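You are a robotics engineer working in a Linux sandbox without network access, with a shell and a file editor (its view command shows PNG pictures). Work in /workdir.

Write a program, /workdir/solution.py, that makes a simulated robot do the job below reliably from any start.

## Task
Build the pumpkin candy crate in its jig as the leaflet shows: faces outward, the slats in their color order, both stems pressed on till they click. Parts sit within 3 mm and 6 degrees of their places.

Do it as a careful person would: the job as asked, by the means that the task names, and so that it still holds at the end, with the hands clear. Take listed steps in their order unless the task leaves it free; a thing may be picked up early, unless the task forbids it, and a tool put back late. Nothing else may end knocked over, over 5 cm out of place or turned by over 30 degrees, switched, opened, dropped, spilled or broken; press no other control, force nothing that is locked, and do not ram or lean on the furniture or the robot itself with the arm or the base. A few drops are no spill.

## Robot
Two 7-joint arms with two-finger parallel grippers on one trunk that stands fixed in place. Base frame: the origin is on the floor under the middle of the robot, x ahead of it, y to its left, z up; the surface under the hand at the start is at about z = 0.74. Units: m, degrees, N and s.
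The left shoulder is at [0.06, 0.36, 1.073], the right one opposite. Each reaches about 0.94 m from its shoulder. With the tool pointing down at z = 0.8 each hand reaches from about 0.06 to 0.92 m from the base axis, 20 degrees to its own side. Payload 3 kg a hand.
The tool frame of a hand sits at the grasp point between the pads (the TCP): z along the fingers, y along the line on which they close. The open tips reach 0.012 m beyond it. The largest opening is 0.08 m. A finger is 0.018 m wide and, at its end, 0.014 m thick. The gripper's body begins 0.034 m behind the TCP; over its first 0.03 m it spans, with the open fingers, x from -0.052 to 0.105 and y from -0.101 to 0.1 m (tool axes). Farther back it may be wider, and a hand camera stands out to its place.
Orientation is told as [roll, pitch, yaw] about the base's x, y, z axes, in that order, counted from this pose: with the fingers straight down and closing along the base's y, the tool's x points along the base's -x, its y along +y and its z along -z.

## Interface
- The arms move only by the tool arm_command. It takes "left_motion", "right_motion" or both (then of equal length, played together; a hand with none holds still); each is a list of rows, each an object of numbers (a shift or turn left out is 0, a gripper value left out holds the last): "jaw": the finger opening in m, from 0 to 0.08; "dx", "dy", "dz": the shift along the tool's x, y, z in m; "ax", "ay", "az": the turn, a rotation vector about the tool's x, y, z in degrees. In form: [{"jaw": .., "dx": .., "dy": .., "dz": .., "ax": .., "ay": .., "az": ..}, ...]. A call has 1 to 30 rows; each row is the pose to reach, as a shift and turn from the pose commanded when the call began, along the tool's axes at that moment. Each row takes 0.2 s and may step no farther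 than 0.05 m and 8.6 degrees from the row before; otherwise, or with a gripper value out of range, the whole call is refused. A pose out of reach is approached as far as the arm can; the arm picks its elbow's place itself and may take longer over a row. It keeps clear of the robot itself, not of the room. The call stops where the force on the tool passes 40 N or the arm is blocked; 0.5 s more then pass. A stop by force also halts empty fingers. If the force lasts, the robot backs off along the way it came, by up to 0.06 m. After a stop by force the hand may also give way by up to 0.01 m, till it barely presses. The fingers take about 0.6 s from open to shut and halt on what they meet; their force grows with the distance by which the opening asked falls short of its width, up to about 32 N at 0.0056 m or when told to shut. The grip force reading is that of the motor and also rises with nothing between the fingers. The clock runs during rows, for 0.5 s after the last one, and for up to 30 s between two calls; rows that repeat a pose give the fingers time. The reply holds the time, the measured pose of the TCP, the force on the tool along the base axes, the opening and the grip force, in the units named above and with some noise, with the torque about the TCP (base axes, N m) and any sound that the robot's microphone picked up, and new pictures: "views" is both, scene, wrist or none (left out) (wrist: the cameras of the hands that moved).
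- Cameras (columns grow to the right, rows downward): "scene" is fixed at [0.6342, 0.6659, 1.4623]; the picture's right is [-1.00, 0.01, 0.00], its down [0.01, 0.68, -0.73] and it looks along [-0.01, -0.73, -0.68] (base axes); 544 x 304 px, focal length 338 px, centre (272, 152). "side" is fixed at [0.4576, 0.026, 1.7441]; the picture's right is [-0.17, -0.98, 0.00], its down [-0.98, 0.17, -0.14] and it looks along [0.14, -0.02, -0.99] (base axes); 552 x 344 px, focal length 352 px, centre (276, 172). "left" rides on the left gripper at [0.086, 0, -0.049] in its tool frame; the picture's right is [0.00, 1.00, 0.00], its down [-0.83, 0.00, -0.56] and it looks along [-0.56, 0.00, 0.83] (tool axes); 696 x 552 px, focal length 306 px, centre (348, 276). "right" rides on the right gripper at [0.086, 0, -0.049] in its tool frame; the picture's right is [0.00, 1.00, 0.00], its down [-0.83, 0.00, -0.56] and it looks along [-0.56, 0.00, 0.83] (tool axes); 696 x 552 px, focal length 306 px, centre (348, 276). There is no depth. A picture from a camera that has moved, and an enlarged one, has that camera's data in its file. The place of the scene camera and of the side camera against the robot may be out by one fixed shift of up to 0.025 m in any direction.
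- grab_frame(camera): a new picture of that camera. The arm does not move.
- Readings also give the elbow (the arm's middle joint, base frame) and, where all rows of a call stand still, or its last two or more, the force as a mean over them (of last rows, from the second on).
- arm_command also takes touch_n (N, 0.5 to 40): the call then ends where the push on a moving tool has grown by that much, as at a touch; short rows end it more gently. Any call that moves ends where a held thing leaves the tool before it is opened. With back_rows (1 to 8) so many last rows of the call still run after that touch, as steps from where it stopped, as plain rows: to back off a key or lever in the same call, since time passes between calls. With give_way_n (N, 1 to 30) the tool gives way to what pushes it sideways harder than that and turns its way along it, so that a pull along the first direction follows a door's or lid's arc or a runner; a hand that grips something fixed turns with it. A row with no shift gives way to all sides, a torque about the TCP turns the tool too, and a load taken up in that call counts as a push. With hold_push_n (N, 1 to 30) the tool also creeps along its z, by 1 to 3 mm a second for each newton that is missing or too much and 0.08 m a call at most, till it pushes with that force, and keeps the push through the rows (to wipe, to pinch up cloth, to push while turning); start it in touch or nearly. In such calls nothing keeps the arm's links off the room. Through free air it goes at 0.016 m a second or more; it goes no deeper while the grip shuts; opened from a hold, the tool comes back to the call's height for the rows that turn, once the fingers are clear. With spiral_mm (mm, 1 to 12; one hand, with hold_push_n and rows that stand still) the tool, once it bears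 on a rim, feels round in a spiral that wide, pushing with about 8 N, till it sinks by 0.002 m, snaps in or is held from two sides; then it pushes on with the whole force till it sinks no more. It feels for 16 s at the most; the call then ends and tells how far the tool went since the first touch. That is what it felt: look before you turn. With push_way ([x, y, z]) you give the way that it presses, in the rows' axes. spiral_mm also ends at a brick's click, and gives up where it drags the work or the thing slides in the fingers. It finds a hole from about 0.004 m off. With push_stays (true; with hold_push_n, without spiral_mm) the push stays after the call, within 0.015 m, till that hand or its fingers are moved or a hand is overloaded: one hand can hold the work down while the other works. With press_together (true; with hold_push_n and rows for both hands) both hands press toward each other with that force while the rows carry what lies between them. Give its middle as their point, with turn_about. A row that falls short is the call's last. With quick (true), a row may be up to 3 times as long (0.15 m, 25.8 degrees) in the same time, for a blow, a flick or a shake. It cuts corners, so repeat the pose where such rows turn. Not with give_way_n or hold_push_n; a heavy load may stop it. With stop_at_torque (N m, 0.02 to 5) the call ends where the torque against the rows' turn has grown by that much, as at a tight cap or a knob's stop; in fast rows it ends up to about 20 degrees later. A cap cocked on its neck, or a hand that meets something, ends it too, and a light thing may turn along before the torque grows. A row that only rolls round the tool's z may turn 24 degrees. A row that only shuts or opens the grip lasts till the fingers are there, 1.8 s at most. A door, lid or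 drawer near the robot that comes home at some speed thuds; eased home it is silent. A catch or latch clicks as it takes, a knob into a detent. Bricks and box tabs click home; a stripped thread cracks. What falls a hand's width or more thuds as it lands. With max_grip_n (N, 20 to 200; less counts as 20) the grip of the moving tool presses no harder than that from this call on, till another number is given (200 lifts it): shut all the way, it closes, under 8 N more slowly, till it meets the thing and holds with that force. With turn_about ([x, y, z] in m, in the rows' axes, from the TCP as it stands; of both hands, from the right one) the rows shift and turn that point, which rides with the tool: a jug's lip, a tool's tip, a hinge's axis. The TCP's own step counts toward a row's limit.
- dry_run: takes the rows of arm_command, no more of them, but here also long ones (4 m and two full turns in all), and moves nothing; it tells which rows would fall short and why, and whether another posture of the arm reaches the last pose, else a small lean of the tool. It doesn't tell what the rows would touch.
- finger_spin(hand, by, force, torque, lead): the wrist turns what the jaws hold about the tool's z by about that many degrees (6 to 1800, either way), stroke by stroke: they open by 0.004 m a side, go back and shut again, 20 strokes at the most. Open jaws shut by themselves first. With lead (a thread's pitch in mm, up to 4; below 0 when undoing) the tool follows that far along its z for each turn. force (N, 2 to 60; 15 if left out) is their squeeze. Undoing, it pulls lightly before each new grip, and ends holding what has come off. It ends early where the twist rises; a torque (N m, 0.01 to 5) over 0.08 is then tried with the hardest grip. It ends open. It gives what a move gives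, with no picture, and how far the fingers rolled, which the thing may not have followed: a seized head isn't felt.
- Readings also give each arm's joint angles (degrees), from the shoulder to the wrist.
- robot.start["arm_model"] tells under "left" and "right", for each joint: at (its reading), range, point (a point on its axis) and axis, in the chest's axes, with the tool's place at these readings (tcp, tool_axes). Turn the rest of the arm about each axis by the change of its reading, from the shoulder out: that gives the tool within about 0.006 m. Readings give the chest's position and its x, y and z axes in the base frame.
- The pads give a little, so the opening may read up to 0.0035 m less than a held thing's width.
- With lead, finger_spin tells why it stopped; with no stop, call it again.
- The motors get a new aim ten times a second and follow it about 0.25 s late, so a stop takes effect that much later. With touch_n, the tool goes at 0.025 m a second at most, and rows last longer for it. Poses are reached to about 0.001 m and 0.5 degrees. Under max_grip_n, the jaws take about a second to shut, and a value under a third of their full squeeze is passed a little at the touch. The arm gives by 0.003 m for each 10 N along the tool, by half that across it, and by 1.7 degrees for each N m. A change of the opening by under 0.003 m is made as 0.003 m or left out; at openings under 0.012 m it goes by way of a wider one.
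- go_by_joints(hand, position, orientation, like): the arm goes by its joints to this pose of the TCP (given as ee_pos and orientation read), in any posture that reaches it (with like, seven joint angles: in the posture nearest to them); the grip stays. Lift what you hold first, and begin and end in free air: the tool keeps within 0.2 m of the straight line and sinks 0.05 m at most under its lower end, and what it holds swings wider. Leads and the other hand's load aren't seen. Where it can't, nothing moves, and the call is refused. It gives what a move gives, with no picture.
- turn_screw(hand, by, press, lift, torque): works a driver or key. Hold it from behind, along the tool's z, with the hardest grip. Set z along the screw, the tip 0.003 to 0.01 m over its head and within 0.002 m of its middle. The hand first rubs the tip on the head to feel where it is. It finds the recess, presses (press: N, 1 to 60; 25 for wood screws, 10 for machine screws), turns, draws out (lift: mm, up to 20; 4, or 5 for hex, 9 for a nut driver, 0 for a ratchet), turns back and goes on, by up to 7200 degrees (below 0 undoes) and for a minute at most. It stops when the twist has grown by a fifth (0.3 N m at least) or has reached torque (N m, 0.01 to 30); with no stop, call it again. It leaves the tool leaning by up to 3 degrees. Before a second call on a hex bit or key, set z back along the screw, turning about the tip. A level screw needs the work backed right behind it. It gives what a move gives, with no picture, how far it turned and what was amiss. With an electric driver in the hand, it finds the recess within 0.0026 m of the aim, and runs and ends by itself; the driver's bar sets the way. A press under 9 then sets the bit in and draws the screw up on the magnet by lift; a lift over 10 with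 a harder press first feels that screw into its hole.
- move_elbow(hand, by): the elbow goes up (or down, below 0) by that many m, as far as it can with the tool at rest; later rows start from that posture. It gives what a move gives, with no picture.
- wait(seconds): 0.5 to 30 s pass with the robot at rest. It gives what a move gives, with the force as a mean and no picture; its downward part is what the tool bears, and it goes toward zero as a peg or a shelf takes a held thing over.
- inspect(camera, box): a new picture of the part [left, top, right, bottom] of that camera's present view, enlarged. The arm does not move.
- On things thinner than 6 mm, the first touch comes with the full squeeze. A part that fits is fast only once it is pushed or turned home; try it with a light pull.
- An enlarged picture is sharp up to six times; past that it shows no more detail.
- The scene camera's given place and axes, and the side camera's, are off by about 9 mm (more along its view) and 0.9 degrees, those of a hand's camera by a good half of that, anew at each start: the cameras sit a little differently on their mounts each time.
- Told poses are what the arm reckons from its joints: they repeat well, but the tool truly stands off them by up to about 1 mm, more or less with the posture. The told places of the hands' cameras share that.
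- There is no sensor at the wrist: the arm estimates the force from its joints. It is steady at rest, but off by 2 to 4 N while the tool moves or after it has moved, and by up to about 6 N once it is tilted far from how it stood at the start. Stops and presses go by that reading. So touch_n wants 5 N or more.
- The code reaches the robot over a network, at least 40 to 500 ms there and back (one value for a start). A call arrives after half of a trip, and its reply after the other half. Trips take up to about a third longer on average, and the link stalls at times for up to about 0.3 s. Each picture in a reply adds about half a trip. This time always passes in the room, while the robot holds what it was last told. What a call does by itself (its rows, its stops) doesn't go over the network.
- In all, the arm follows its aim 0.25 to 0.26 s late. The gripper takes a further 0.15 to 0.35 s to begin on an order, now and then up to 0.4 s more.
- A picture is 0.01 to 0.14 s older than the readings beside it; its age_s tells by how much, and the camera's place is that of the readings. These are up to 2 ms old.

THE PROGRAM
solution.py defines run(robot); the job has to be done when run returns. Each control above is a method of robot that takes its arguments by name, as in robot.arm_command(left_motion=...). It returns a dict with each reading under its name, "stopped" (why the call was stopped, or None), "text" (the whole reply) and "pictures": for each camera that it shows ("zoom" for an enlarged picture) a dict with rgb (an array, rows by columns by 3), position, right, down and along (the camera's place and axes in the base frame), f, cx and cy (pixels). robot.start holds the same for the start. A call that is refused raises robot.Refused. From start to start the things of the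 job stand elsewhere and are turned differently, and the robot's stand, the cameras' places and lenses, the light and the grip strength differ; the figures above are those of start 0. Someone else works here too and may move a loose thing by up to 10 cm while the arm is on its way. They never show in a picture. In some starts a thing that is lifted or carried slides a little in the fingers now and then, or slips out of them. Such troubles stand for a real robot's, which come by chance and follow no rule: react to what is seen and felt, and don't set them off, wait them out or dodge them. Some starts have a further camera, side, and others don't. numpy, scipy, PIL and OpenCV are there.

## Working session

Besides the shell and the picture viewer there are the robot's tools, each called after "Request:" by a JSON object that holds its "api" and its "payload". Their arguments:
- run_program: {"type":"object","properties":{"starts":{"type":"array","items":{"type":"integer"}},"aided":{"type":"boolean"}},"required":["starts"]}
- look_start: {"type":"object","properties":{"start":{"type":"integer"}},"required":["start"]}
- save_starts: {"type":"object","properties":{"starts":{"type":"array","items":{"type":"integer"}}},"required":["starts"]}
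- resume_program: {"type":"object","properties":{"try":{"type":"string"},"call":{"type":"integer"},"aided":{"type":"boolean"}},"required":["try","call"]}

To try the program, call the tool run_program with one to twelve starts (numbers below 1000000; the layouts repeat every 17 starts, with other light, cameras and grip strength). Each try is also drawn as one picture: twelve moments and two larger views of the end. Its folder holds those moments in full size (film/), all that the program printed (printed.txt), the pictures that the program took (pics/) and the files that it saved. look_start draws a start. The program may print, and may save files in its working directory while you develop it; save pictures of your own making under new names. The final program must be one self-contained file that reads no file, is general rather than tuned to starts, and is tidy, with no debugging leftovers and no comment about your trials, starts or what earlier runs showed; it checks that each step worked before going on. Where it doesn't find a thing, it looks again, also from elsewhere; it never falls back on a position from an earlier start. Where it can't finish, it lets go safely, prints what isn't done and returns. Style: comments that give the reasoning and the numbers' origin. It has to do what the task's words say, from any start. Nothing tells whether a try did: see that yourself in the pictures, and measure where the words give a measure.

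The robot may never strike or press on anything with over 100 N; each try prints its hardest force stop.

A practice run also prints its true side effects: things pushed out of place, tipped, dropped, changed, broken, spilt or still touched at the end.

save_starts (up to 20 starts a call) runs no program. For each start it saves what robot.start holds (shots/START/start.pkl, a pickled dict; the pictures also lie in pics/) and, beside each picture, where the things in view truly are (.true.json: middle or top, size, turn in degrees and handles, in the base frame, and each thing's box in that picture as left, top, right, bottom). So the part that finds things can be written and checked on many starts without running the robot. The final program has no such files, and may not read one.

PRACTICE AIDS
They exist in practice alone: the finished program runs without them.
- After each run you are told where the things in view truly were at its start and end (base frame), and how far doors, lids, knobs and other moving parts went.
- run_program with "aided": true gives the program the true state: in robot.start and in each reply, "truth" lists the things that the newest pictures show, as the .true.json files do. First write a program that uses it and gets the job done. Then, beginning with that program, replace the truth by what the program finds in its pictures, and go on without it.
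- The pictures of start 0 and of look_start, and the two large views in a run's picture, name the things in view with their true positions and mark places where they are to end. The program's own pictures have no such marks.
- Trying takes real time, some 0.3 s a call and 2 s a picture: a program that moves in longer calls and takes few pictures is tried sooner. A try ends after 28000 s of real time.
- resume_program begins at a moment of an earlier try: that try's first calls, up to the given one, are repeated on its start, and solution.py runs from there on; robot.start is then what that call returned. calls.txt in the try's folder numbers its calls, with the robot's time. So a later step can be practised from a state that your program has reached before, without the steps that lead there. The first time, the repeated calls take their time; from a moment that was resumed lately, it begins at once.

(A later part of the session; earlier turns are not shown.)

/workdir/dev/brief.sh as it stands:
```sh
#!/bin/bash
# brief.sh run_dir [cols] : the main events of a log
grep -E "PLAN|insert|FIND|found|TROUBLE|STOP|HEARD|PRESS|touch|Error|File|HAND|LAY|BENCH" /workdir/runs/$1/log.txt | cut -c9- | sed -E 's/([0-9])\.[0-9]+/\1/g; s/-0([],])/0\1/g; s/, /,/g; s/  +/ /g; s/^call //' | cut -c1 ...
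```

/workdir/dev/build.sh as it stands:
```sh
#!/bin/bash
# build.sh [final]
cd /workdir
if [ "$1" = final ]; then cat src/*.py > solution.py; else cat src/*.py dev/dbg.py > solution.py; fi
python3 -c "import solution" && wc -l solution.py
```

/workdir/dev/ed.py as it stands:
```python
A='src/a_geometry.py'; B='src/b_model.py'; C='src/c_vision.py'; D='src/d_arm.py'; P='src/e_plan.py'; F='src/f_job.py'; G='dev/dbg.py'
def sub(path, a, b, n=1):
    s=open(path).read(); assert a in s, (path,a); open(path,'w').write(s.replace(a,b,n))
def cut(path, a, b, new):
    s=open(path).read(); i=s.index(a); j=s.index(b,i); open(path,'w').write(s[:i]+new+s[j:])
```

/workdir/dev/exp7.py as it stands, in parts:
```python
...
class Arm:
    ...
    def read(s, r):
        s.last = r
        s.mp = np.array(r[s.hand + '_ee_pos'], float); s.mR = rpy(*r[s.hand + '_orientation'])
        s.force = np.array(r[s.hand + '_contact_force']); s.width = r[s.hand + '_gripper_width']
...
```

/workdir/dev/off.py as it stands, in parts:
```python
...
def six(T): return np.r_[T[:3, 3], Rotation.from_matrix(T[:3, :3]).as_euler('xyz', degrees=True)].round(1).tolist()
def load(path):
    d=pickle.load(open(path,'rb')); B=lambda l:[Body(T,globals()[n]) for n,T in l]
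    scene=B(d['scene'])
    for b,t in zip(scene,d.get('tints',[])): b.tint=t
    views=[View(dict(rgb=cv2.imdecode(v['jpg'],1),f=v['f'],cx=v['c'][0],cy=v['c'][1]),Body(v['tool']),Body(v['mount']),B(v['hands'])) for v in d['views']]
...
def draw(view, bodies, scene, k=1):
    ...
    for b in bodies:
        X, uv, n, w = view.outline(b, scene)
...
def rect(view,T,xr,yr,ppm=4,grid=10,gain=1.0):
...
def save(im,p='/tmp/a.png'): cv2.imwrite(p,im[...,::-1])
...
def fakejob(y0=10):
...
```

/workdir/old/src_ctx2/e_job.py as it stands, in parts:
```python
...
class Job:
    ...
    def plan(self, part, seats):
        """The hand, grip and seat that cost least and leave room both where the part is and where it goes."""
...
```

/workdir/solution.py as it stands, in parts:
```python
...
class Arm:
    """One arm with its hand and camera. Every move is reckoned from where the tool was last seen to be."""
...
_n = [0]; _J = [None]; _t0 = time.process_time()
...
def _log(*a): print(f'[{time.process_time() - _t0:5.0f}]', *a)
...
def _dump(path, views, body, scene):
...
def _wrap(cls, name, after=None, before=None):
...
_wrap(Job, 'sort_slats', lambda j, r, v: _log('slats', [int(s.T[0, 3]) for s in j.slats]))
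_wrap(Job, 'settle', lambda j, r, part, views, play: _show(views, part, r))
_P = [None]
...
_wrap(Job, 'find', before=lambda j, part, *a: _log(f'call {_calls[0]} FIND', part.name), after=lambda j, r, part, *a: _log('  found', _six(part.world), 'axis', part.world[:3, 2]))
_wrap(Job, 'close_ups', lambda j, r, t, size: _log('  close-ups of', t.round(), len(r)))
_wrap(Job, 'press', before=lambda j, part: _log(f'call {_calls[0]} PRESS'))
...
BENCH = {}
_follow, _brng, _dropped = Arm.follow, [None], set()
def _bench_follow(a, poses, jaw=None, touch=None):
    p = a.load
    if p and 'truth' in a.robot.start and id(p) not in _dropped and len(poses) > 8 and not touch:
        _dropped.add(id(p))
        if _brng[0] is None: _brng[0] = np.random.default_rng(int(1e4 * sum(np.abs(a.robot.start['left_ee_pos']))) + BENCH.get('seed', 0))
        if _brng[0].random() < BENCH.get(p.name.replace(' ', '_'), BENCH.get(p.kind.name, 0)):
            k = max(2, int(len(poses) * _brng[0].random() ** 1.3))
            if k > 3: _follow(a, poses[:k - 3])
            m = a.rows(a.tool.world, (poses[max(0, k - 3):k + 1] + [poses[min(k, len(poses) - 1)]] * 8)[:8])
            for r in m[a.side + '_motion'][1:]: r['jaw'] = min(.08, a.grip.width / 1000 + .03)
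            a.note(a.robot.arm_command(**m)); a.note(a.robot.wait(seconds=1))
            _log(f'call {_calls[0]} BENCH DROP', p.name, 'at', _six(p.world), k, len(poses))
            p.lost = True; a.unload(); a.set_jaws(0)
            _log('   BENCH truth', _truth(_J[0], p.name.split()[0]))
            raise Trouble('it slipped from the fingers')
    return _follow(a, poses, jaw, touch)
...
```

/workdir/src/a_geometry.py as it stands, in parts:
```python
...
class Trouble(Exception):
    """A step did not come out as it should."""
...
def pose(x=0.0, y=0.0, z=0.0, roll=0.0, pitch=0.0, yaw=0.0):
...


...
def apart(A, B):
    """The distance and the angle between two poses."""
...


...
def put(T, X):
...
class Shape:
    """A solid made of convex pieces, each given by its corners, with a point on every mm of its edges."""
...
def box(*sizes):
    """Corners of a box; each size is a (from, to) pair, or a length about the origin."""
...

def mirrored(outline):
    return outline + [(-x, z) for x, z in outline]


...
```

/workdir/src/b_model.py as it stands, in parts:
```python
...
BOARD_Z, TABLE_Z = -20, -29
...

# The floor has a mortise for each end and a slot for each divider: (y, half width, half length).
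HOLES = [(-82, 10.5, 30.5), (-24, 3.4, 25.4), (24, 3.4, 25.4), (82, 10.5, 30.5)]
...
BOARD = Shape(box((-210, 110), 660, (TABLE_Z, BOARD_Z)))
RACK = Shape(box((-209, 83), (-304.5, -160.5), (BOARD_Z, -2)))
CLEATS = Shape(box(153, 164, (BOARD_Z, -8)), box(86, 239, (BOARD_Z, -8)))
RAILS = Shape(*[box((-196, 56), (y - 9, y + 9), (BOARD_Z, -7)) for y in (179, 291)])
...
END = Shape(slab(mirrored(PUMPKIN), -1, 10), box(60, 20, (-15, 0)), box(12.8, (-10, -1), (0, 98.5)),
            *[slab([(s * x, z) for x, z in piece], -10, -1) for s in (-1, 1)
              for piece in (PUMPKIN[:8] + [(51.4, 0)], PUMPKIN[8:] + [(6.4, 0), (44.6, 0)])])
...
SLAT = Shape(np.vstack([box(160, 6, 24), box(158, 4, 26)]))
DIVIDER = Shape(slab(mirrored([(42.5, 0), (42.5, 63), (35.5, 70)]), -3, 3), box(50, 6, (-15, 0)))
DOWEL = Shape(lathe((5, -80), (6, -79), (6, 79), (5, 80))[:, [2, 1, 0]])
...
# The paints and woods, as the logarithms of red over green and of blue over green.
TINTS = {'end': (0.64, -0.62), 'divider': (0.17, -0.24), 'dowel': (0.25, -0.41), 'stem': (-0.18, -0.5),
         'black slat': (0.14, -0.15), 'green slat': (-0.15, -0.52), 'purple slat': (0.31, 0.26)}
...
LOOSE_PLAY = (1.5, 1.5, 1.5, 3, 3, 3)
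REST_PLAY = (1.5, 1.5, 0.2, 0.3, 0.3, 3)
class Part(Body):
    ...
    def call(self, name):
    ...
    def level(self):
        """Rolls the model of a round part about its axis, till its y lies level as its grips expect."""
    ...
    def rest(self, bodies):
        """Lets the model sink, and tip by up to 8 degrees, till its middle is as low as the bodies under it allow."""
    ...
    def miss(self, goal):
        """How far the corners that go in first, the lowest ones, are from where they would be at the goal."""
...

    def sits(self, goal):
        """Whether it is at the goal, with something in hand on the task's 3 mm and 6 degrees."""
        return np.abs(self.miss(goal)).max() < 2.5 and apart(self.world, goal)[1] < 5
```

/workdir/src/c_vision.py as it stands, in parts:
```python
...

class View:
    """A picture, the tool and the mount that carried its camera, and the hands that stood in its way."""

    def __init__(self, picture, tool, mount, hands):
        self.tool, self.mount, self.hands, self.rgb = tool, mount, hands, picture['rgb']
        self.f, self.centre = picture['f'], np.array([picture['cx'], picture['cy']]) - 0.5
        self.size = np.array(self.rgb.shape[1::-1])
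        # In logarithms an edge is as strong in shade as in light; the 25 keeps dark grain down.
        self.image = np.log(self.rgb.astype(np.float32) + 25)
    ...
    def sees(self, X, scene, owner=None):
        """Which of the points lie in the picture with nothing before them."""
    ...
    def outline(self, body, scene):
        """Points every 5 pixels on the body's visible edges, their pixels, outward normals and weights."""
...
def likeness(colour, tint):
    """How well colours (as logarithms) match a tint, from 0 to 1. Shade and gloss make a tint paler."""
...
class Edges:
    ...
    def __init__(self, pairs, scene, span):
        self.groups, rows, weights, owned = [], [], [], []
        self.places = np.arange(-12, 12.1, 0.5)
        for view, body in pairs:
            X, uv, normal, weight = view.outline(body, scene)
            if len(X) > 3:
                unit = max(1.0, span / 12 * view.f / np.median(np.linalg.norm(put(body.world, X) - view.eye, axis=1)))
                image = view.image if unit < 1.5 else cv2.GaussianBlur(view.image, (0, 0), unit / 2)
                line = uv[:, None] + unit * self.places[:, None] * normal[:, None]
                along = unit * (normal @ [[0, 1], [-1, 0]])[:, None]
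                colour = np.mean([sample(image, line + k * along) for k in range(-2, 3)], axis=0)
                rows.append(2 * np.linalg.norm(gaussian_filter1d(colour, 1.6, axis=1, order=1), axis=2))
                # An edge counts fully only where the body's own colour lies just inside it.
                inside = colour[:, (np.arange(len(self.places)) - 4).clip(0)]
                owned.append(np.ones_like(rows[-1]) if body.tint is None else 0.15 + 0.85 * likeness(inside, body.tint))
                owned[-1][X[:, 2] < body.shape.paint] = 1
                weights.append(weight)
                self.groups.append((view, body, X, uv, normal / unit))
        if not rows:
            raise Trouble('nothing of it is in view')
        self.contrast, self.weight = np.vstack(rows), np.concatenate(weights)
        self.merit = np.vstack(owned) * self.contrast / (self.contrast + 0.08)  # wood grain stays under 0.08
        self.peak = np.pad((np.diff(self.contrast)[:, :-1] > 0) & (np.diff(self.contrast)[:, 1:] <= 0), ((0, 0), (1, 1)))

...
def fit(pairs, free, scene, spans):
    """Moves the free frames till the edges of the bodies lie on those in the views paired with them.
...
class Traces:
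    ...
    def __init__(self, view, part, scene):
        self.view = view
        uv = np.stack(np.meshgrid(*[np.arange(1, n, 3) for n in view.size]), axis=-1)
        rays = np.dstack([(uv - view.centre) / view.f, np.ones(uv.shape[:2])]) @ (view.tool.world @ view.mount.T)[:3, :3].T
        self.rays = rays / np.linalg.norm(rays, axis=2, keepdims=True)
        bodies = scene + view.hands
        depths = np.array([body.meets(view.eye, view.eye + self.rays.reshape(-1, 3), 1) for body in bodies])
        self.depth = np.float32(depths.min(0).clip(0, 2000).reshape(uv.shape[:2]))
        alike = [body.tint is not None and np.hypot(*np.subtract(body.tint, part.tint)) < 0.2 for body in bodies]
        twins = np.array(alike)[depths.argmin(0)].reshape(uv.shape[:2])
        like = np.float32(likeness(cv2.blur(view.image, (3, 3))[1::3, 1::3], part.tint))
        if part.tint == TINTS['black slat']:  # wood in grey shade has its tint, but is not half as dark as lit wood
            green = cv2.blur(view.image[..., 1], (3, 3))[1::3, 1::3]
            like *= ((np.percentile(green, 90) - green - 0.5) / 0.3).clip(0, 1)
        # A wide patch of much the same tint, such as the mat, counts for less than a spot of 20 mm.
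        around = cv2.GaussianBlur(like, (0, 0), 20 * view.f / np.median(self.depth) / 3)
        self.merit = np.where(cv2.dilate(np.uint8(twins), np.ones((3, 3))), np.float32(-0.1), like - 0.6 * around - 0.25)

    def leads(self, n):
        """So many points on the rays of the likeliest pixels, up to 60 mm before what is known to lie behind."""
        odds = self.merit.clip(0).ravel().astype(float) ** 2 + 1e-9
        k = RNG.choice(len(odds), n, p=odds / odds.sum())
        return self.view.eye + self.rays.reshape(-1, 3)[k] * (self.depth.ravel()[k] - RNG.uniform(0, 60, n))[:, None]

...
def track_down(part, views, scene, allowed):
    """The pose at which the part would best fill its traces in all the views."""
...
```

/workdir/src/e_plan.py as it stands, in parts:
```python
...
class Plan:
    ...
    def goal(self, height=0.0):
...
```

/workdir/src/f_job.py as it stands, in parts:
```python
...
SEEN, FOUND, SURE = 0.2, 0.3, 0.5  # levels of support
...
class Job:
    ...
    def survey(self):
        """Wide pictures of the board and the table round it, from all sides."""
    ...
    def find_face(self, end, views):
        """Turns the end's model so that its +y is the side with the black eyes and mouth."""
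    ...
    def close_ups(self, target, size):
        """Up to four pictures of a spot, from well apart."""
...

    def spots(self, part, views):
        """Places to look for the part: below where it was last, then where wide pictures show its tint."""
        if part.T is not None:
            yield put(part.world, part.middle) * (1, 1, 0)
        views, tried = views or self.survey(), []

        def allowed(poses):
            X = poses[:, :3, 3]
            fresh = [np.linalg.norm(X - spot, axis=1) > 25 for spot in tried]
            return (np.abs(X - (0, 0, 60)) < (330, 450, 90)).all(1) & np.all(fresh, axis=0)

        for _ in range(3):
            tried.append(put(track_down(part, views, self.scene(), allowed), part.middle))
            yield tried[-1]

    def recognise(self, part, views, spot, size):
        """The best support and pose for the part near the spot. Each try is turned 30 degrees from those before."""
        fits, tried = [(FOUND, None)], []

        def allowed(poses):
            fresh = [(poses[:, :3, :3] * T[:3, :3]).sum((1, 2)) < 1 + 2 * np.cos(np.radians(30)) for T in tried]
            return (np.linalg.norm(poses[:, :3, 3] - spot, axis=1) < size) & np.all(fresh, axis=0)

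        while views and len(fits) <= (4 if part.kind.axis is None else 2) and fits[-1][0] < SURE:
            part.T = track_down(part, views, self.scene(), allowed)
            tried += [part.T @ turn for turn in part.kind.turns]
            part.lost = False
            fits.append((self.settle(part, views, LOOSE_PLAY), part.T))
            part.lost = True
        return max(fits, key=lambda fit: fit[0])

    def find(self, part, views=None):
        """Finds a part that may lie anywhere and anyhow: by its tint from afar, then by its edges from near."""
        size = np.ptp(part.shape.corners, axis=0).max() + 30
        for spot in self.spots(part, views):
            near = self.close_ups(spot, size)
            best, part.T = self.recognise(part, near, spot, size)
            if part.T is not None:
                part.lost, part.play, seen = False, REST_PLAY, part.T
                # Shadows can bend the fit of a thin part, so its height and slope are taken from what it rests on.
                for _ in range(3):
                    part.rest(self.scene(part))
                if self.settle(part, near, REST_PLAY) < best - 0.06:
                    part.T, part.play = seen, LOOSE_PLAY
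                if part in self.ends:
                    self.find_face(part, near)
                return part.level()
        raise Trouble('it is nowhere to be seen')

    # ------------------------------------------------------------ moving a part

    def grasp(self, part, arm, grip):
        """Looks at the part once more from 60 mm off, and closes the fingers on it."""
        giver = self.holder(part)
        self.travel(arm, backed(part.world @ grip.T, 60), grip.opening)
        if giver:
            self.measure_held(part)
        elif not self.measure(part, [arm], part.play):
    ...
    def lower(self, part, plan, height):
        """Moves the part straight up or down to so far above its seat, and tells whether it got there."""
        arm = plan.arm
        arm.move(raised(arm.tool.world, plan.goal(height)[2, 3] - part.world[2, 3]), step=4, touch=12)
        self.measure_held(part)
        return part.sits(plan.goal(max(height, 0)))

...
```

View /tmp/a.png

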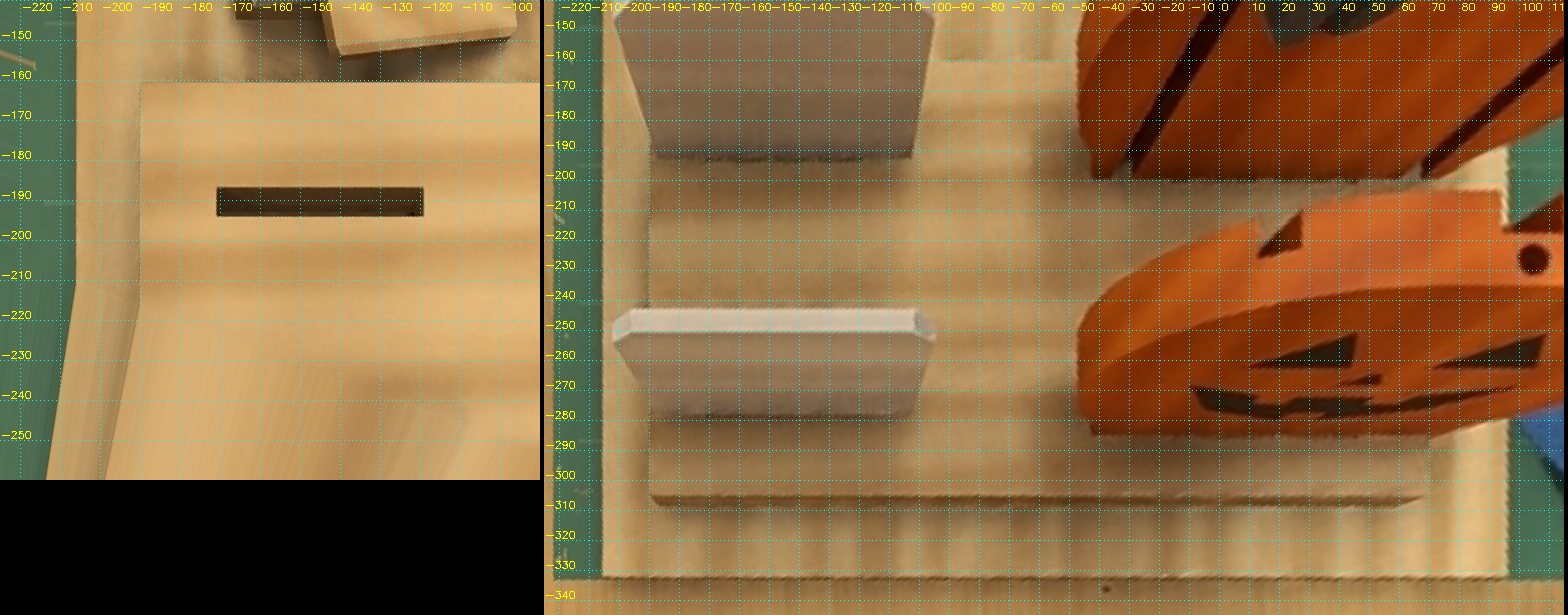

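```bash
cd /workdir && cat > /tmp/t15.py <<'E'
exec(open('dev/off.py').read())
import glob
best=[]
for f in sorted(glob.glob('runs/021_start24/v*.pkl'))[60:]+sorted(glob.glob('runs/018_start2/v*.pkl'))[:60]:
    views,b,scene=load(f)
    for i,v in enumerate(views):
        X=np.array(list(product((40,70,100),(-300,-230,-165),[-2])),float)
        n=v.sees(X,scene).sum()
        if n>=8: best.append((v.f/np.linalg.norm(v.eye-(70,-230,0)),f,i))
best.sort(reverse=True); print(best[:4])
ims=[rect(load(f)[0][i],pose(z=-2),(-40,120),(-340,-140),3.5) for _,f,i in best[:2]]
v=load('runs/021_start24/v001.pkl')[0][2]
ims.append(rect(v,pose(z=-7),(-220,120),(110,338),3.07)[:700])
H=max(x.shape[0] for x in ims)
save(np.hstack([np.pad(x,((0,H-x.shape[0]),(0,4),(0,0))) for x in ims]))
E
python3 /tmp/t15.py
```

```text
[]
```

View /tmp/a.png

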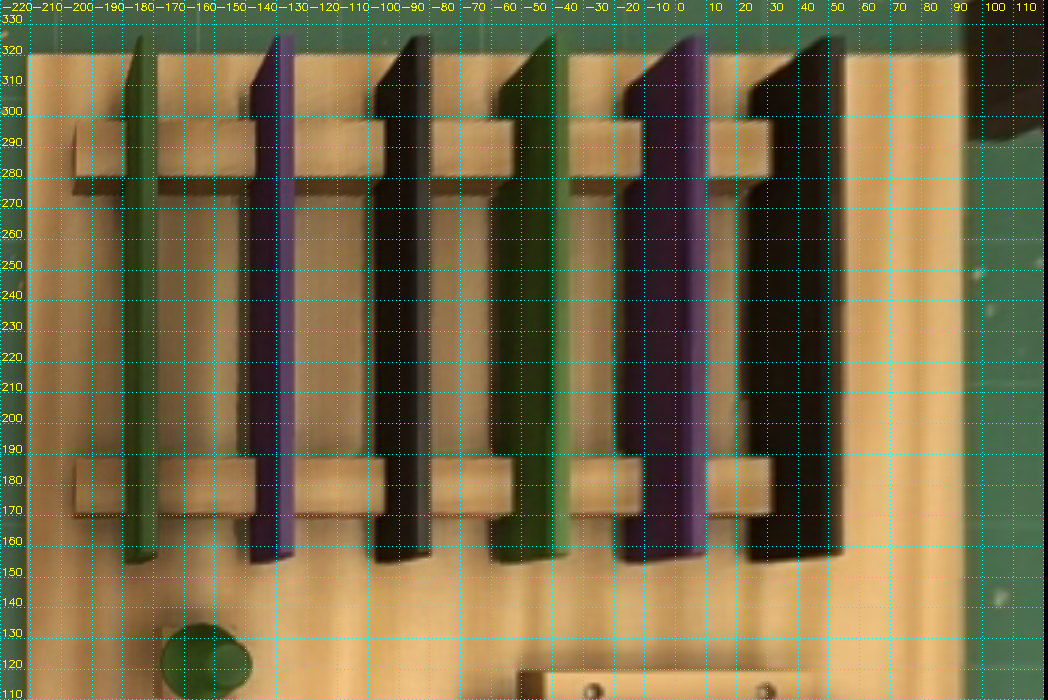

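```bash
cd /workdir && cat > /tmp/t15.py <<'E'
exec(open('dev/off.py').read())
import glob
best=[]
for f in sorted(glob.glob('runs/021_start2[14]/v*.pkl'))+sorted(glob.glob('runs/018_start2/v*.pkl'))[:40]:
    d=pickle.load(open(f,'rb'))
    if sum(n=='END' and T[1,3]<-150 for n,T in d['scene'])>1: continue
    views,b,scene=load(f)
    for i,v in enumerate(views):
        X=np.array(list(product((55,70,90),(-295,-230,-175),[1])),float)
        n=v.sees(X,scene).sum()
        if n>=3: best.append((n,v.f/np.linalg.norm(v.eye-(70,-230,0)),f,i))
best.sort(reverse=True); print(best[:4])
seen=[]
for b in best:
    if b[:2] not in [s[:2] for s in seen]: seen.append(b)
ims=[rect(load(f)[0][i],pose(z=-2),(-40,120),(-340,-140),3) for _,_,f,i in seen[:3]]
save(np.hstack(ims))
E
python3 /tmp/t15.py
```

```text
[(np.int64(9), np.float64(1.6607510517541038), 'runs/021_start21/v018.pkl', 0), (np.int64(9), np.float64(1.2210030513114427), 'runs/021_start24/v019.pkl', 1), (np.int64(9), np.float64(1.2109694282972818), 'runs/021_start21/v022.pkl', 1), (np.int64(9), np.float64(1.1649710998430016), 'runs/021_start21/v020.pkl', 1)]
```

View /tmp/a.png

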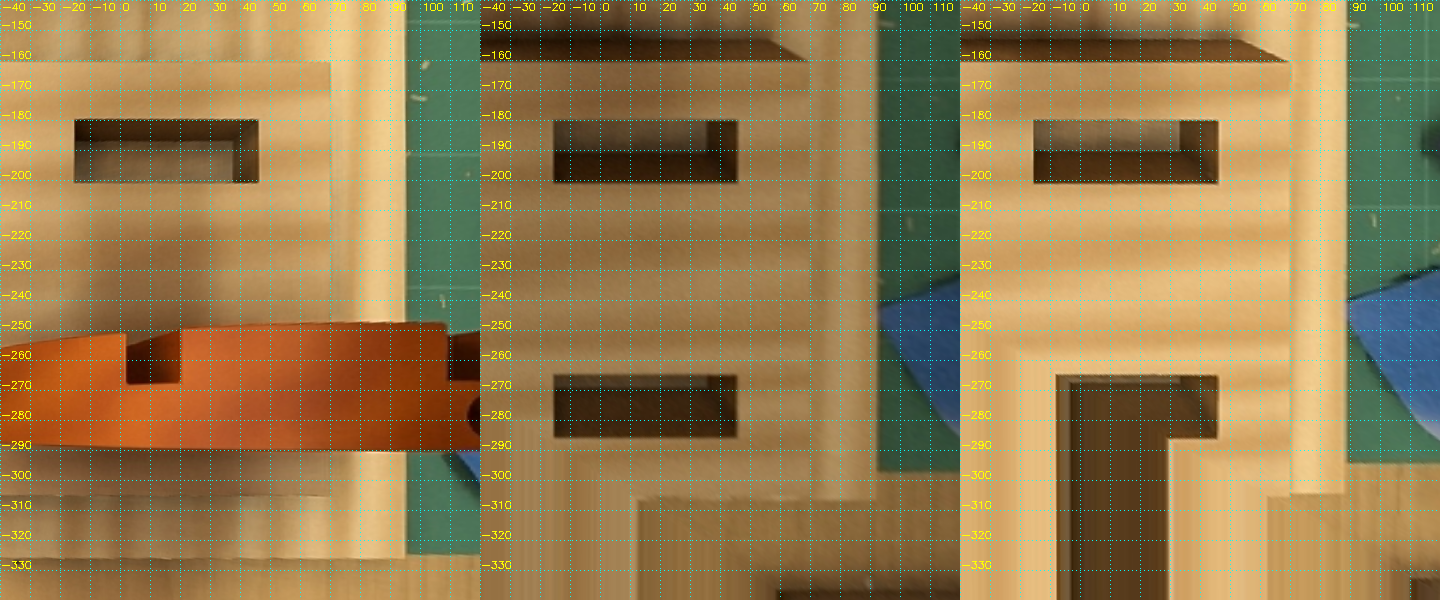

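```bash
cd /workdir && cp -r src old/src_ctx4 && cat > /tmp/e1.py <<'E'
exec(open('dev/ed.py').read())
sub(A,'''def mirrored(outline):''','''def slotted(xs, ys, zs, slots):
    """The boxes that are left of a block round its slots, each given as (x, y, half length, half width)."""
    cuts = sorted({*xs, *[x + s * l for x, _, l, _ in slots for s in (-1, 1)]})
    for strip in zip(cuts, cuts[1:]):
        walls = [y + s * w for x, y, l, w in slots if abs(np.mean(strip) - x) < l for s in (-1, 1)]
        yield from (box(strip, span, zs) for span in np.reshape(sorted([*ys, *walls]), (-1, 2)))


def mirrored(outline):''')
cut(B,'# The floor has a mortise','BOARD = ','''# The floor and the rack each have a mortise for each end and a slot for each divider.
MORTISE, SLOT = (30.5, 10.5), (25.4, 3.4)
FLOOR = Shape(*slotted((-62, 62), (-105, 105), (BOARD_Z, 0),
                       [(0, s * y, *size) for y, size in ((82, MORTISE), (24, SLOT)) for s in (-1, 1)]))
RACK = Shape(*slotted((-190, 70), (-304.5, -160.5), (BOARD_Z, -2),
                      [(x, y, *size) for x, size in ((15, MORTISE), (-145, SLOT)) for y in (-190, -275)]))
''')
sub(B,'RACK = Shape(box((-209, 83), (-304.5, -160.5), (BOARD_Z, -2)))\n','')
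sub(B,"box(50, 6, (-15, 0)))","box(50, 6, (-15, 0)), paint=-0.1)")
sub(B,"'divider': (0.17, -0.24), 'dowel': (0.25, -0.41)","'divider': (0.12, -0.18), 'dowel': (0.21, -0.37)")
cut(B,'    def sits(self, goal):','\n\n\n','''    def sits(self, goal):
        """Whether it is at the goal, with something in hand on the task's 3 mm and 6 degrees."""
        distance, angle = apart(self.world @ pose(*self.middle), goal @ pose(*self.middle))
        return distance < 2.5 and angle < 5''') if False else None
s=open(B).read(); i=s.index('    def sits(self, goal):')
open(B,'w').write(s[:i]+'''    def sits(self, goal):
        """Whether it is at the goal, with something in hand on the task's 3 mm and 6 degrees."""
        distance, angle = apart(self.world @ pose(*self.middle), goal @ pose(*self.middle))
        return distance < 2.6 and angle < 5


''')
sub(F,"return part.sits(plan.goal(max(height, 0)))","return np.abs(part.miss(plan.goal(max(height, 0)))).max() < 2.5")
cut(C,"        like = np.float32(likeness(cv2.blur","        # A wide patch",'''        like = np.float32(likeness(cv2.blur(view.image, (3, 3))[1::3, 1::3], part.tint) * self.unlike_wood(part, scene, owners))
''')
sub(C,"twins = np.array(alike)[depths.argmin(0)].reshape(uv.shape[:2])","owners = depths.argmin(0).reshape(uv.shape[:2])\n        twins = np.array(alike)[owners]")
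sub(C,"    def leads(self, n):",'''    def unlike_wood(self, part, scene, owners):
        """Three of the tints are also those of the board, or of the board in shade. This tells them from it otherwise."""
        view, pixel = self.view, np.median(self.depth) / self.view.f
        _, green, blue = cv2.split(cv2.blur(view.image, (3, 3))[1::3, 1::3])
        if part.name == 'black slat':  # by its darkness: the board's shade is not half as dark as its lit wood
            return ((np.percentile(green, 90) - green - 0.5) / 0.3).clip(0, 1)
        if part.name == 'divider':  # by its pallor, beside the wood in the same picture
            wood = np.isin(owners, [k for k, body in enumerate(scene) if body.shape in (BOARD, RACK)])
            return ((blue - green - np.median(np.append((blue - green)[wood], TINTS['dowel'][1])) - 0.04) / 0.08).clip(0, 1)
        if part.name == 'dowel':  # by shading and edges that no known body accounts for
            known = np.zeros(green.shape, np.uint8)
            u, v = np.vstack([view.outline(body, scene)[1] for body in scene + view.hands]).T.astype(int) // 3
            known[v, u] = 1
            known = cv2.dilate(known, np.ones((3, 3)), iterations=round(max(1, 1.2 / pixel)))
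            blur = max(1, 1.2 / pixel)
            step = 2.5 * blur * np.hypot(*np.gradient(cv2.GaussianBlur(view.image[..., 1], (0, 0), blur)))
            edges = cv2.blur(((step - GRAIN) / 0.1).clip(0, 1), (3, 3))[1::3, 1::3] * (1 - known)
            return (1.5 * cv2.GaussianBlur(edges, (0, 0), 0.7 / pixel)).clip(0, 1)
        return 1

    def leads(self, n):''')
sub(C,"(self.contrast + 0.08)  # wood grain stays under 0.08","(self.contrast + GRAIN)")
sub(C,"class View:","GRAIN = 0.08  # the contrast of wood grain stays under this\n\n\nclass View:")
cut(F,"    def spots(self, part, views):","    # ------------------------------------------------------------ moving",'''    def spots(self, part, views):
        """Places to look for the part: below where it was last, then where wide pictures show its tint."""
        if part.T is not None:
            yield put(part.world, part.middle) * (1, 1, 0)
        views, tried = views or self.survey(), []

        def allowed(poses):
            X = poses[:, :3, 3]
            fresh = [np.linalg.norm(X - spot, axis=1) > 25 for spot in tried]
            return (np.abs(X - (-70, 0, 60)) < (260, 450, 90)).all(1) & np.all(fresh, axis=0)  # within the arms' reach

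        for _ in range(3):
            tried.append(put(track_down(part, views, self.scene(), allowed), part.middle))
            yield tried[-1]

    def guesses(self, part, views, spot, size):
        """Poses that the part may have near the spot: its last one, then some by its tint, 30 degrees apart."""
        tried = []

        def allowed(poses):
            fresh = [(poses[:, :3, :3] * T[:3, :3]).sum((1, 2)) < 1 + 2 * np.cos(np.radians(30)) for T in tried]
            return (np.linalg.norm(poses[:, :3, 3] - spot, axis=1) < size) & np.all(fresh, axis=0)

        if part.T is not None and allowed(part.T[None])[0]:
            yield part.T
        for _ in range(2 if part.kind.name == 'stem' else 4):
            T = track_down(part, views, self.scene(part), allowed)
            tried += [T @ turn for turn in part.kind.turns]
            yield T

    def recognise(self, part, views, spot, size):
        """Puts the part's model where its edges fit best near the spot, if they fit. Gives the support, or else 0."""
        fits = [(FOUND, part.T)]
        for T in self.guesses(part, views, spot, size):
            part.T, part.lost = T, False
            with suppress(Trouble):
                fits.append((self.settle(part, views, LOOSE_PLAY), part.T))
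            if fits[-1][0] > SURE:
                break
        best, part.T = max(fits, key=lambda fit: fit[0])
        part.lost = best == FOUND
        return 0 if part.lost else best

    def find(self, part, views=None):
        """Finds a part that may lie anywhere and anyhow: by its tint from afar, then by its edges from near."""
        size = np.ptp(part.shape.corners, axis=0).max() + 30
        for spot in self.spots(part, views):
            near = self.close_ups(spot, size)
            if best := len(near) > 1 and self.recognise(part, near, spot, size):
                part.play, seen = REST_PLAY, part.T
                # Shadows can bend the fit of a thin part, so its height and slope are taken from what it rests on.
                for _ in range(3):
                    part.rest(self.scene(part))
                if self.settle(part, near, REST_PLAY) < best - 0.06:
                    part.T, part.play = seen, LOOSE_PLAY
                if part in self.ends:
                    self.find_face(part, near)
                return part.level()
        raise Trouble('it is nowhere to be seen')

''')
E
python3 /tmp/e1.py && dev/build.sh && grep -h -A1 "close-ups" runs/021*/log.txt | grep close-ups | awk '{print $NF}' | sort | uniq -c
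cat > /tmp/t10.py <<'E'
exec(open('dev/off.py').read())
j=fakejob()
for p,kind,*xy in [a.split(':') for a in sys.argv[1:]]:
    views,b,scene=load(f'runs/{p}.pkl')
    sc=[x for x in scene if x is not b and not (kind=='dowel' and x.shape is DOWEL)]
    st=Part(kind.split()[-1],None); st.call(kind); spot=np.array(eval(xy[0]),float) if xy else put(b.T,st.middle); t=time.time(); st.lost=True
    j.scene=lambda *w:sc+[st]*(not st.lost and st not in w); j.landmarks=lambda:[x for x in sc if x.shape in (FLOOR,BOARD,RACK,END,SLAT,DOWEL,DIVIDER)]
    _s=Job.settle
    def settle(*a):
        g=six(st.T); s=_s(j,*a); print('   ',round(s,2),g,'->',six(st.T)); return s
    j.settle=settle
    s=j.recognise(st,views,spot,np.ptp(st.shape.corners,axis=0).max()+30)
    print(p,round(s,2),s and six(st.T),round(time.time()-t,1))
    if s: save(np.hstack([cv2.resize(draw(v,[st],sc+[st]),(520,412)) for v in views[:4]]))
E
python3 /tmp/t10.py "021_start21/v076:dowel:(-156,0,0)" "021_start21/v076:divider"
```

```text
1604 solution.py
      2 0
      1 1
      4 2
      8 3
     22 4
    0.24 [-87.5, -139.7, -27.3, 34.1, -23.4, -172.2] -> [-86.2, -137.6, -24.7, 34.1, -23.9, -172.6]
    0.25 [-70.3, -121.6, -25.9, -170.6, 10.7, 26.3] -> [-66.5, -127.3, -17.3, 141.1, 11.8, 12.8]
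    0.19 [-149.3, -153.7, -28.2, -1.3, 15.1, -159.4] -> [-149.0, -154.3, -27.3, -1.3, 14.7, -159.1]
    0.15 [-77.5, -123.8, -26.1, 37.5, 11.9, 28.9] -> [-77.3, -123.3, -25.7, 37.5, 10.5, 29.4]
021_start21/v076 0 0 28.3
    0.62 [-120.2, -132.6, -8.5, -80.8, 13.9, 13.6] -> [-120.6, -132.7, -8.5, -81.9, 12.3, 13.4]
021_start21/v076 0.62 [-120.6, -132.7, -8.5, -81.9, 12.3, 13.4] 6.7
```

```bash
cd /workdir && cat > /tmp/e2.py <<'E'
exec(open('dev/ed.py').read())
sub(G,"_follow, _brng, _dropped = Arm.follow, [None], set()","_follow, _brng, _dropped = Arm.follow, [None], []")
sub(G,"and id(p) not in _dropped and len(poses) > 8 and not touch:\n        _dropped.add(id(p))","and _dropped.count(id(p)) < BENCH.get('again_' + p.kind.name, 1) and len(poses) > 8 and not touch:\n        _dropped.append(id(p))")
sub(G,"_wrap(Job, 'close_ups'","_wrap(Job, 'survey', lambda j, r: (_n.__setitem__(0, _n[0] + 1), _dump(f'v{_n[0]:03d}.pkl', r, None, j.scene()), _log(f'  survey v{_n[0]:03d}')))\n_wrap(Job, 'close_ups'")
sub(G,"_wrap(Job, 'settle', lambda","_wrap(Job, 'settle', lambda")
E
python3 /tmp/e2.py && dev/build.sh && echo "BENCH.update(divider=1, dowel=1, again_dowel=3, again_divider=1, seed=1)" >> solution.py
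```

```text
1605 solution.py
```

Request:
{"api": "run_program", "payload": {"starts": [24,23], "aided": true}}

```text
start 24: the program ran to its end; ended at 1339 s after 944 calls; force stops 0; side effects: none; picture: runs/022_start24/film.png
truly, at the start (base frame, m): pumpkin end middle [0.766, -0.28, 0.815], turned 90.0 degrees; crate divider middle [0.606, -0.28, 0.794], turned -90.0 degrees; pumpkin end middle [0.766, -0.365, 0.815], turned -90.0 degrees; crate divider middle [0.606, -0.365, 0.794], turned -90.0 degrees; black crate slat middle [0.66, 0.145, 0.765], turned -90.0 degrees; black crate slat middle [0.786, 0.145, 0.765], turned -90.0 degrees; green crate slat middle [0.576, 0.145, 0.765], turned -90.0 degrees; green crate slat middle [0.702, 0.145, 0.765], turned -90.0 degrees; purple crate slat middle [0.618, 0.145, 0.765], turned -90.0 degrees; purple crate slat middle [0.744, 0.145, 0.765], turned -90.0 degrees; dowel handle middle [0.595, -0.09, 0.765], turned -90.0 degrees; pumpkin stem middle [0.596, 0.032, 0.772], turned -90.0 degrees; pumpkin stem middle [0.519, -0.316, 0.751], turned 176.0 degrees; crate assembly board middle [0.701, -0.09, 0.753], turned -90.0 degrees; crate floor middle [0.751, -0.09, 0.759], turned -90.0 degrees; folded orange t-shirt middle [0.706, 0.395, 0.771], turned -89.0 degrees
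truly, at the end (base frame, m): pumpkin end middle [0.752, -0.008, 0.817], turned 90.0 degrees; crate divider middle [0.701, 0.148, 0.791], turned 89.0 degrees; pumpkin end middle [0.752, -0.172, 0.817], turned -90.0 degrees; crate divider middle [0.606, -0.365, 0.794], turned -90.0 degrees; black crate slat middle [0.8, -0.09, 0.782], turned -90.0 degrees; black crate slat middle [0.704, -0.09, 0.782], turned -90.0 degrees; green crate slat middle [0.8, -0.09, 0.808], turned -90.0 degrees; green crate slat middle [0.704, -0.091, 0.808], turned -90.0 degrees; purple crate slat middle [0.8, -0.09, 0.834], turned -90.0 degrees; purple crate slat middle [0.704, -0.09, 0.834], turned -90.0 degrees; dowel handle middle [0.595, -0.09, 0.765], turned -90.0 degrees; pumpkin stem middle [0.596, 0.032, 0.772], turned -90.0 degrees; pumpkin stem middle [0.519, -0.316, 0.751], turned 176.0 degrees
placed 8 calls 944 cpu 370 | the fingers | [  220] call 470 TROUBLE it will not go in | [  247] call 544 TROUBLE it will not go in | [  277] call 663 TROUBLE it will not go in | [  309] call 743 TROUBLE it will not go in | [  342] call 867 TROUBLE it will not go in | [  370] call 936 TROUBLE it will not go in | [  370] call 936 TROUBLE the divider could not be put in place | Not finished: the divider could not be put in place

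start 23: the program ran to its end; ended at 1364 s after 944 calls; force stops 0; side effects: cr divider1 is still touched; picture: runs/022_start23/film.png
truly, at the start (base frame, m): pumpkin end middle [0.766, -0.13, 0.815], turned 90.0 degrees; crate divider middle [0.606, -0.13, 0.794], turned -90.0 degrees; pumpkin end middle [0.766, -0.215, 0.815], turned -90.0 degrees; crate divider middle [0.606, -0.215, 0.794], turned -90.0 degrees; black crate slat middle [0.66, 0.295, 0.765], turned -90.0 degrees; black crate slat middle [0.786, 0.295, 0.765], turned -90.0 degrees; green crate slat middle [0.576, 0.295, 0.765], turned -90.0 degrees; green crate slat middle [0.702, 0.295, 0.765], turned -90.0 degrees; purple crate slat middle [0.618, 0.295, 0.765], turned -90.0 degrees; purple crate slat middle [0.744, 0.295, 0.765], turned -90.0 degrees; dowel handle middle [0.595, 0.06, 0.765], turned -90.0 degrees; pumpkin stem middle [0.596, 0.182, 0.772], turned -90.0 degrees; pumpkin stem middle [0.733, -0.287, 0.751], turned -87.0 degrees; pumpkin lid middle [0.786, -0.365, 0.777], turned -90.0 degrees; plywood bat middle [0.858, -0.365, 0.776], turned -90.0 degrees; crate floor middle [0.751, 0.06, 0.759], turned -90.0 degrees
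truly, at the end (base frame, m): pumpkin end middle [0.752, 0.143, 0.817], turned 90.0 degrees; crate divider middle [0.754, 0.085, 0.818], turned 90.0 degrees; pumpkin end middle [0.752, -0.021, 0.817], turned -90.0 degrees; crate divider middle [0.607, -0.215, 0.794], turned -90.0 degrees; black crate slat middle [0.704, 0.061, 0.782], turned -90.0 degrees; black crate slat middle [0.801, 0.062, 0.782], turned -90.0 degrees; green crate slat middle [0.704, 0.062, 0.808], turned -90.0 degrees; green crate slat middle [0.801, 0.062, 0.808], turned -90.0 degrees; purple crate slat middle [0.704, 0.061, 0.834], turned -90.0 degrees; purple crate slat middle [0.801, 0.062, 0.834], turned -90.0 degrees; dowel handle middle [0.596, 0.06, 0.765], turned -90.0 degrees; pumpkin stem middle [0.597, 0.182, 0.772], turned -90.0 degrees; pumpkin stem middle [0.733, -0.287, 0.751], turned -87.0 degrees; crate floor middle [0.752, 0.061, 0.759], turned -90.0 degrees; crate assembly board middle [0.702, 0.06, 0.753], turned -90.0 degrees; crate leaflet middle [1.018, 0.125, 0.873], turned -81.0 degrees
placed 8 calls 944 cpu 362 |  593 TROUBLE it will not go in | [  273] call 698 TROUBLE it will not go in | [  292] call 749 TROUBLE it will not line up | [  333] call 870 TROUBLE it will not line up | [  361] call 942 TROUBLE it will not go in | [  361] call 942 TROUBLE the divider could not be put in place | Not finished: the divider could not be put in place | [  362] call 944 TROUBLE there is no free way for the right hand
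```

```bash
cd /workdir; dev/brief.sh 022_start24 190 | grep -A22 "BENCH DROP" | head -30; echo; dev/brief.sh 022_start23 190 | grep -A16 "BENCH DROP" | head -24
```

```text
359 BENCH DROP divider at [-144,-191,126,0,0,0] 5 22
 BENCH truth [([-144,-190,26],-90,0),([-145,-275,26],-90,0)]
361 TROUBLE it slipped from the fingers
364 FIND divider
 found [-117,-190,25,84,89,-95] axis [-1. -0. 0.]
 found centre [-144. -191. 26.] truth [([-144,-190,26],-90,0)]
382 PLAN divider left cost 24 drop 10 w 6 grip [-22,0,73,0,-20,0] from [-190,-190,47,0,70,-179] to [-22,24,83,0,-20,0] slack 61 67
392 insert divider left cost 13 drop 10 w 6 grip [-22,0,73,0,-20,0] from [-190,-190,71,0,71,-179] to [-22,24,83,0,-20,0] slack 67 67
470 TROUBLE it will not go in
478 insert divider left cost 11 drop 10 w 6 grip [-20,0,73,-1,-17,0] from [-215,326,392,0,-10,-59] to [-20,24,83,-1,-17,0] slack 248 63
 touch left [1. 0 0]
544 TROUBLE it will not go in
556 HANDOVER divider right cost 12 drop 0 w 6 grip [30,0,31,0,-70,180] from [-170,58,143,-1,-43,91] to None slack 252 252
593 HANDOVER divider left cost 12 drop 10 w 6 grip [-22,0,73,0,-10,0] from [-170,123,155,0,-40,-90] to [-22,24,83,0,-10,0] slack 250 42
606 insert divider left cost 10 drop 8 w 6 grip [-22,0,73,0,-10,0] from [-170,125,153,0,-38,-90] to [-22,24,81,0,-10,0] slack 250 42
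 touch left [1 1 2]
 touch left [1. 0 2. ]
663 TROUBLE it will not go in
671 insert divider left cost 13 drop 10 w 6 grip [-22,0,72,0,-10,0] from [-215,326,392,0,-10,-60] to [-22,24,82,0,-10,0] slack 248 46
743 TROUBLE it will not go in
750 HANDOVER divider right cost 10 drop 0 w 6 grip [30,0,31,180,-90,0] from [-170,56,152,-1,-50,91] to None slack 257 257
793 HANDOVER divider left cost 13 drop 10 w 6 grip [-22,0,73,0,-10,0] from [-170,123,149,0,-50,-90] to [-22,24,83,0,-10,0] slack 256 42
807 insert divider left cost 10 drop 10 w 6 grip [-22,0,73,0,-10,0] from [-171,124,148,0,-50,-90] to [-22,24,83,0,-10,0] slack 258 42

412 BENCH DROP divider at [-144,-190,82,0,0,0] 2 20
 BENCH truth [([-146,-190,26],-90,0),([-145,-275,26],-90,0)]
414 TROUBLE it slipped from the fingers
417 FIND divider
 found [-118,-190,25,27,89,-153] axis [-1. 0 0. ]
 found centre [-146. -190. 25.] truth [([-147,-190,26],-90,0)]
436 PLAN divider right cost 24 drop 10 w 6 grip [-22,0,73,0,-20,0] from [-191,-189,47,0,69,179] to [-22,-24,83,0,-20,0] slack 335 83
457 insert divider right cost 10 drop 10 w 6 grip [-22,0,73,0,-20,0] from [-215,-326,391,0,-10,59] to [-22,24,83,0,-20,0] slack 252 56
523 TROUBLE it will not go in
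530 insert divider right cost 14 drop 10 w 6 grip [-20,0,73,0,-30,-1] from [-214,-326,392,0,-10,59] to [-20,23,83,0,-30,-1] slack 252 73
593 TROUBLE it will not go in
603 HANDOVER divider left cost 11 drop 0 w 6 grip [30,0,58,0,-45,180] from [-170,-35,147,0,-36,-91] to None slack 243 243
626 HANDOVER divider right cost 16 drop 8 w 6 grip [-22,0,73,0,-20,0] from [-171,-87,152,0,-32,90] to [-22,-24,81,0,-20,0] slack 240 83
641 insert divider right cost 10 drop 8 w 6 grip [-22,0,73,0,-20,0] from [-172,-86,149,0,-33,89] to [-22,-24,81,0,-20,0] slack 242 83
 touch right [-0 -0 10 ]
698 TROUBLE it will not go in
710 insert divider right cost 10 drop 10 w 6 grip [-23,0,71,0,-23,0] from [-214,-326,391,0,-11,60] to [-23,-24,81,0,-23,0] slack 253 94
```

```bash
cd /workdir && grep -A12 "call 364 FIND" runs/022_start24/log.txt | cut -c1-150; grep -A8 "call 392 insert" runs/022_start24/log.txt | grep sup | cut -c1-100;  grep -A8 "call 417 FIND" runs/022_start23/log.txt | cut -c1-150
```

```text
[  158] call 364 FIND divider
[  159]   close-ups of [-146. -191.    0.] 4
[  165]   v061 sup 0.30 divider [-142.5, -255.9, -15.8, 75.8, -0.6, 179.9] bias [-0.3 -0.  -0.3] [-0.  -0.4  0.6]
[  172]   v062 sup 0.33 divider [-142.9, -231.8, -55.7, 36.9, -0.3, 180.0] bias [-0.3  0.2 -0.3] [ 0.  -0.6  0.7]
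[  178]   v063 sup 0.25 divider [-143.0, -144.4, -44.4, 45.9, -0.4, 0.1] bias [-0.3  0.2 -0.3] [ 0.  -0.6  0.7]
[  185]   v064 sup 0.53 divider [-117.0, -190.5, 25.6, 84.8, 89.9, -95.1] bias [-0.3  0.3 -0.3] [ 0.  -0.3  0.7]
[  187]   v065 sup 0.13 divider [-117.1, -193.7, 36.3, 89.0, 66.2, -91.2] bias [-0.3  0.3 -0.2] [ 0.  -0.6  0.7]
[  187]   found [-117.0, -190.5, 25.6, 84.8, 89.9, -95.1] axis [-1. -0.  0.]
[  187]   found centre [-144. -191.   26.] truth [([-144.0, -190.0, 26.0], -90.0, 0)]
[  188] call 382 PLAN divider left cost 24.5 drop 10 w 6 grip [-22.0, 0.0, 73.0, 0.0, -20.0, -0.0] from [-190.0, -190.5, 47.6, 0.4, 70.0, -179.5] to [
[  188]   v066 sup 0.65 divider [-116.0, -190.4, 25.6, 171.7, 88.6, -8.2] bias [-0.5  0.3 -0.1]
[  188] call 392 insert divider left cost 13.8 drop 10 w 6 grip [-22.0, 0.0, 73.0, 0.0, -20.0, -0.0] from [-190.3, -190.0, 71.1, 0.4, 71.7, -179.5] to
[  190]   v067 sup 0.48 divider [1.2, 23.3, 107.2, 0.1, -1.0, 0.4] bias [-0.5 -0.4 -0.7] [ 0.1 -0.2 -0.7]
[  190]   v067 sup 0.48 divider [1.2, 23.3, 107.2, 0.1, -1.0, 0.4] bias [-0.5 -0.4 -0.7] [ 0.1 -0.2 
[  192]   v068 sup 0.49 divider [-0.1, 24.0, 96.9, 0.0, -0.3, 0.1] bias [-0.2 -0.4 -0. ] [-0.  -0.1 
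[  193]   v069 sup 0.63 divider [-0.2, 23.5, 18.5, 0.1, -0.2, -0.1] bias [ 0.3 -0.6 -0.4] [-0.1 -1. 
[  194]   v070 sup 0.61 divider [1.0, 24.1, 18.5, 0.1, -0.7, 0.2] bias [ 0.  -1.  -0.5] [ 0.1 -1.5 -
[  173] call 417 FIND divider
[  174]   close-ups of [-146. -190.    0.] 4
[  176]   v061 sup 0.38 divider [-143.3, -189.9, 83.0, -0.1, 0.2, -0.3] bias [-0.7 -1.4  1. ] [-0.6  0.3  0.8]
[  183]   v062 sup 0.42 divider [-145.8, -189.9, 68.1, 179.9, 0.2, -0.4] bias [-0.8 -1.6  1. ] [-0.5  0.4  0.8]
[  189]   v063 sup 0.57 divider [-118.3, -190.1, 25.4, 27.1, 89.8, -153.3] bias [-0.8 -1.6  0.9] [-0.5  0.3  0.8]
[  190]   v064 sup 0.14 divider [-118.3, -194.3, 36.3, 89.5, 65.9, -90.9] bias [-0.8 -1.4  1.2] [-0.5  0.5  0.7]
[  190]   found [-118.3, -190.1, 25.4, 27.1, 89.8, -153.3] axis [-1.    0.01  0.  ]
[  190]   found centre [-146. -190.   25.] truth [([-147.0, -190.0, 26.0], -90.0, 0)]
[  191]       J 433 right [7, -18, 1, 127, 10, 65, -56] elbow [0.041, -0.3612, 1.399] at [0.5349, -0.2666, 1.1599] [-0.1, -11.1, 59.8]
```

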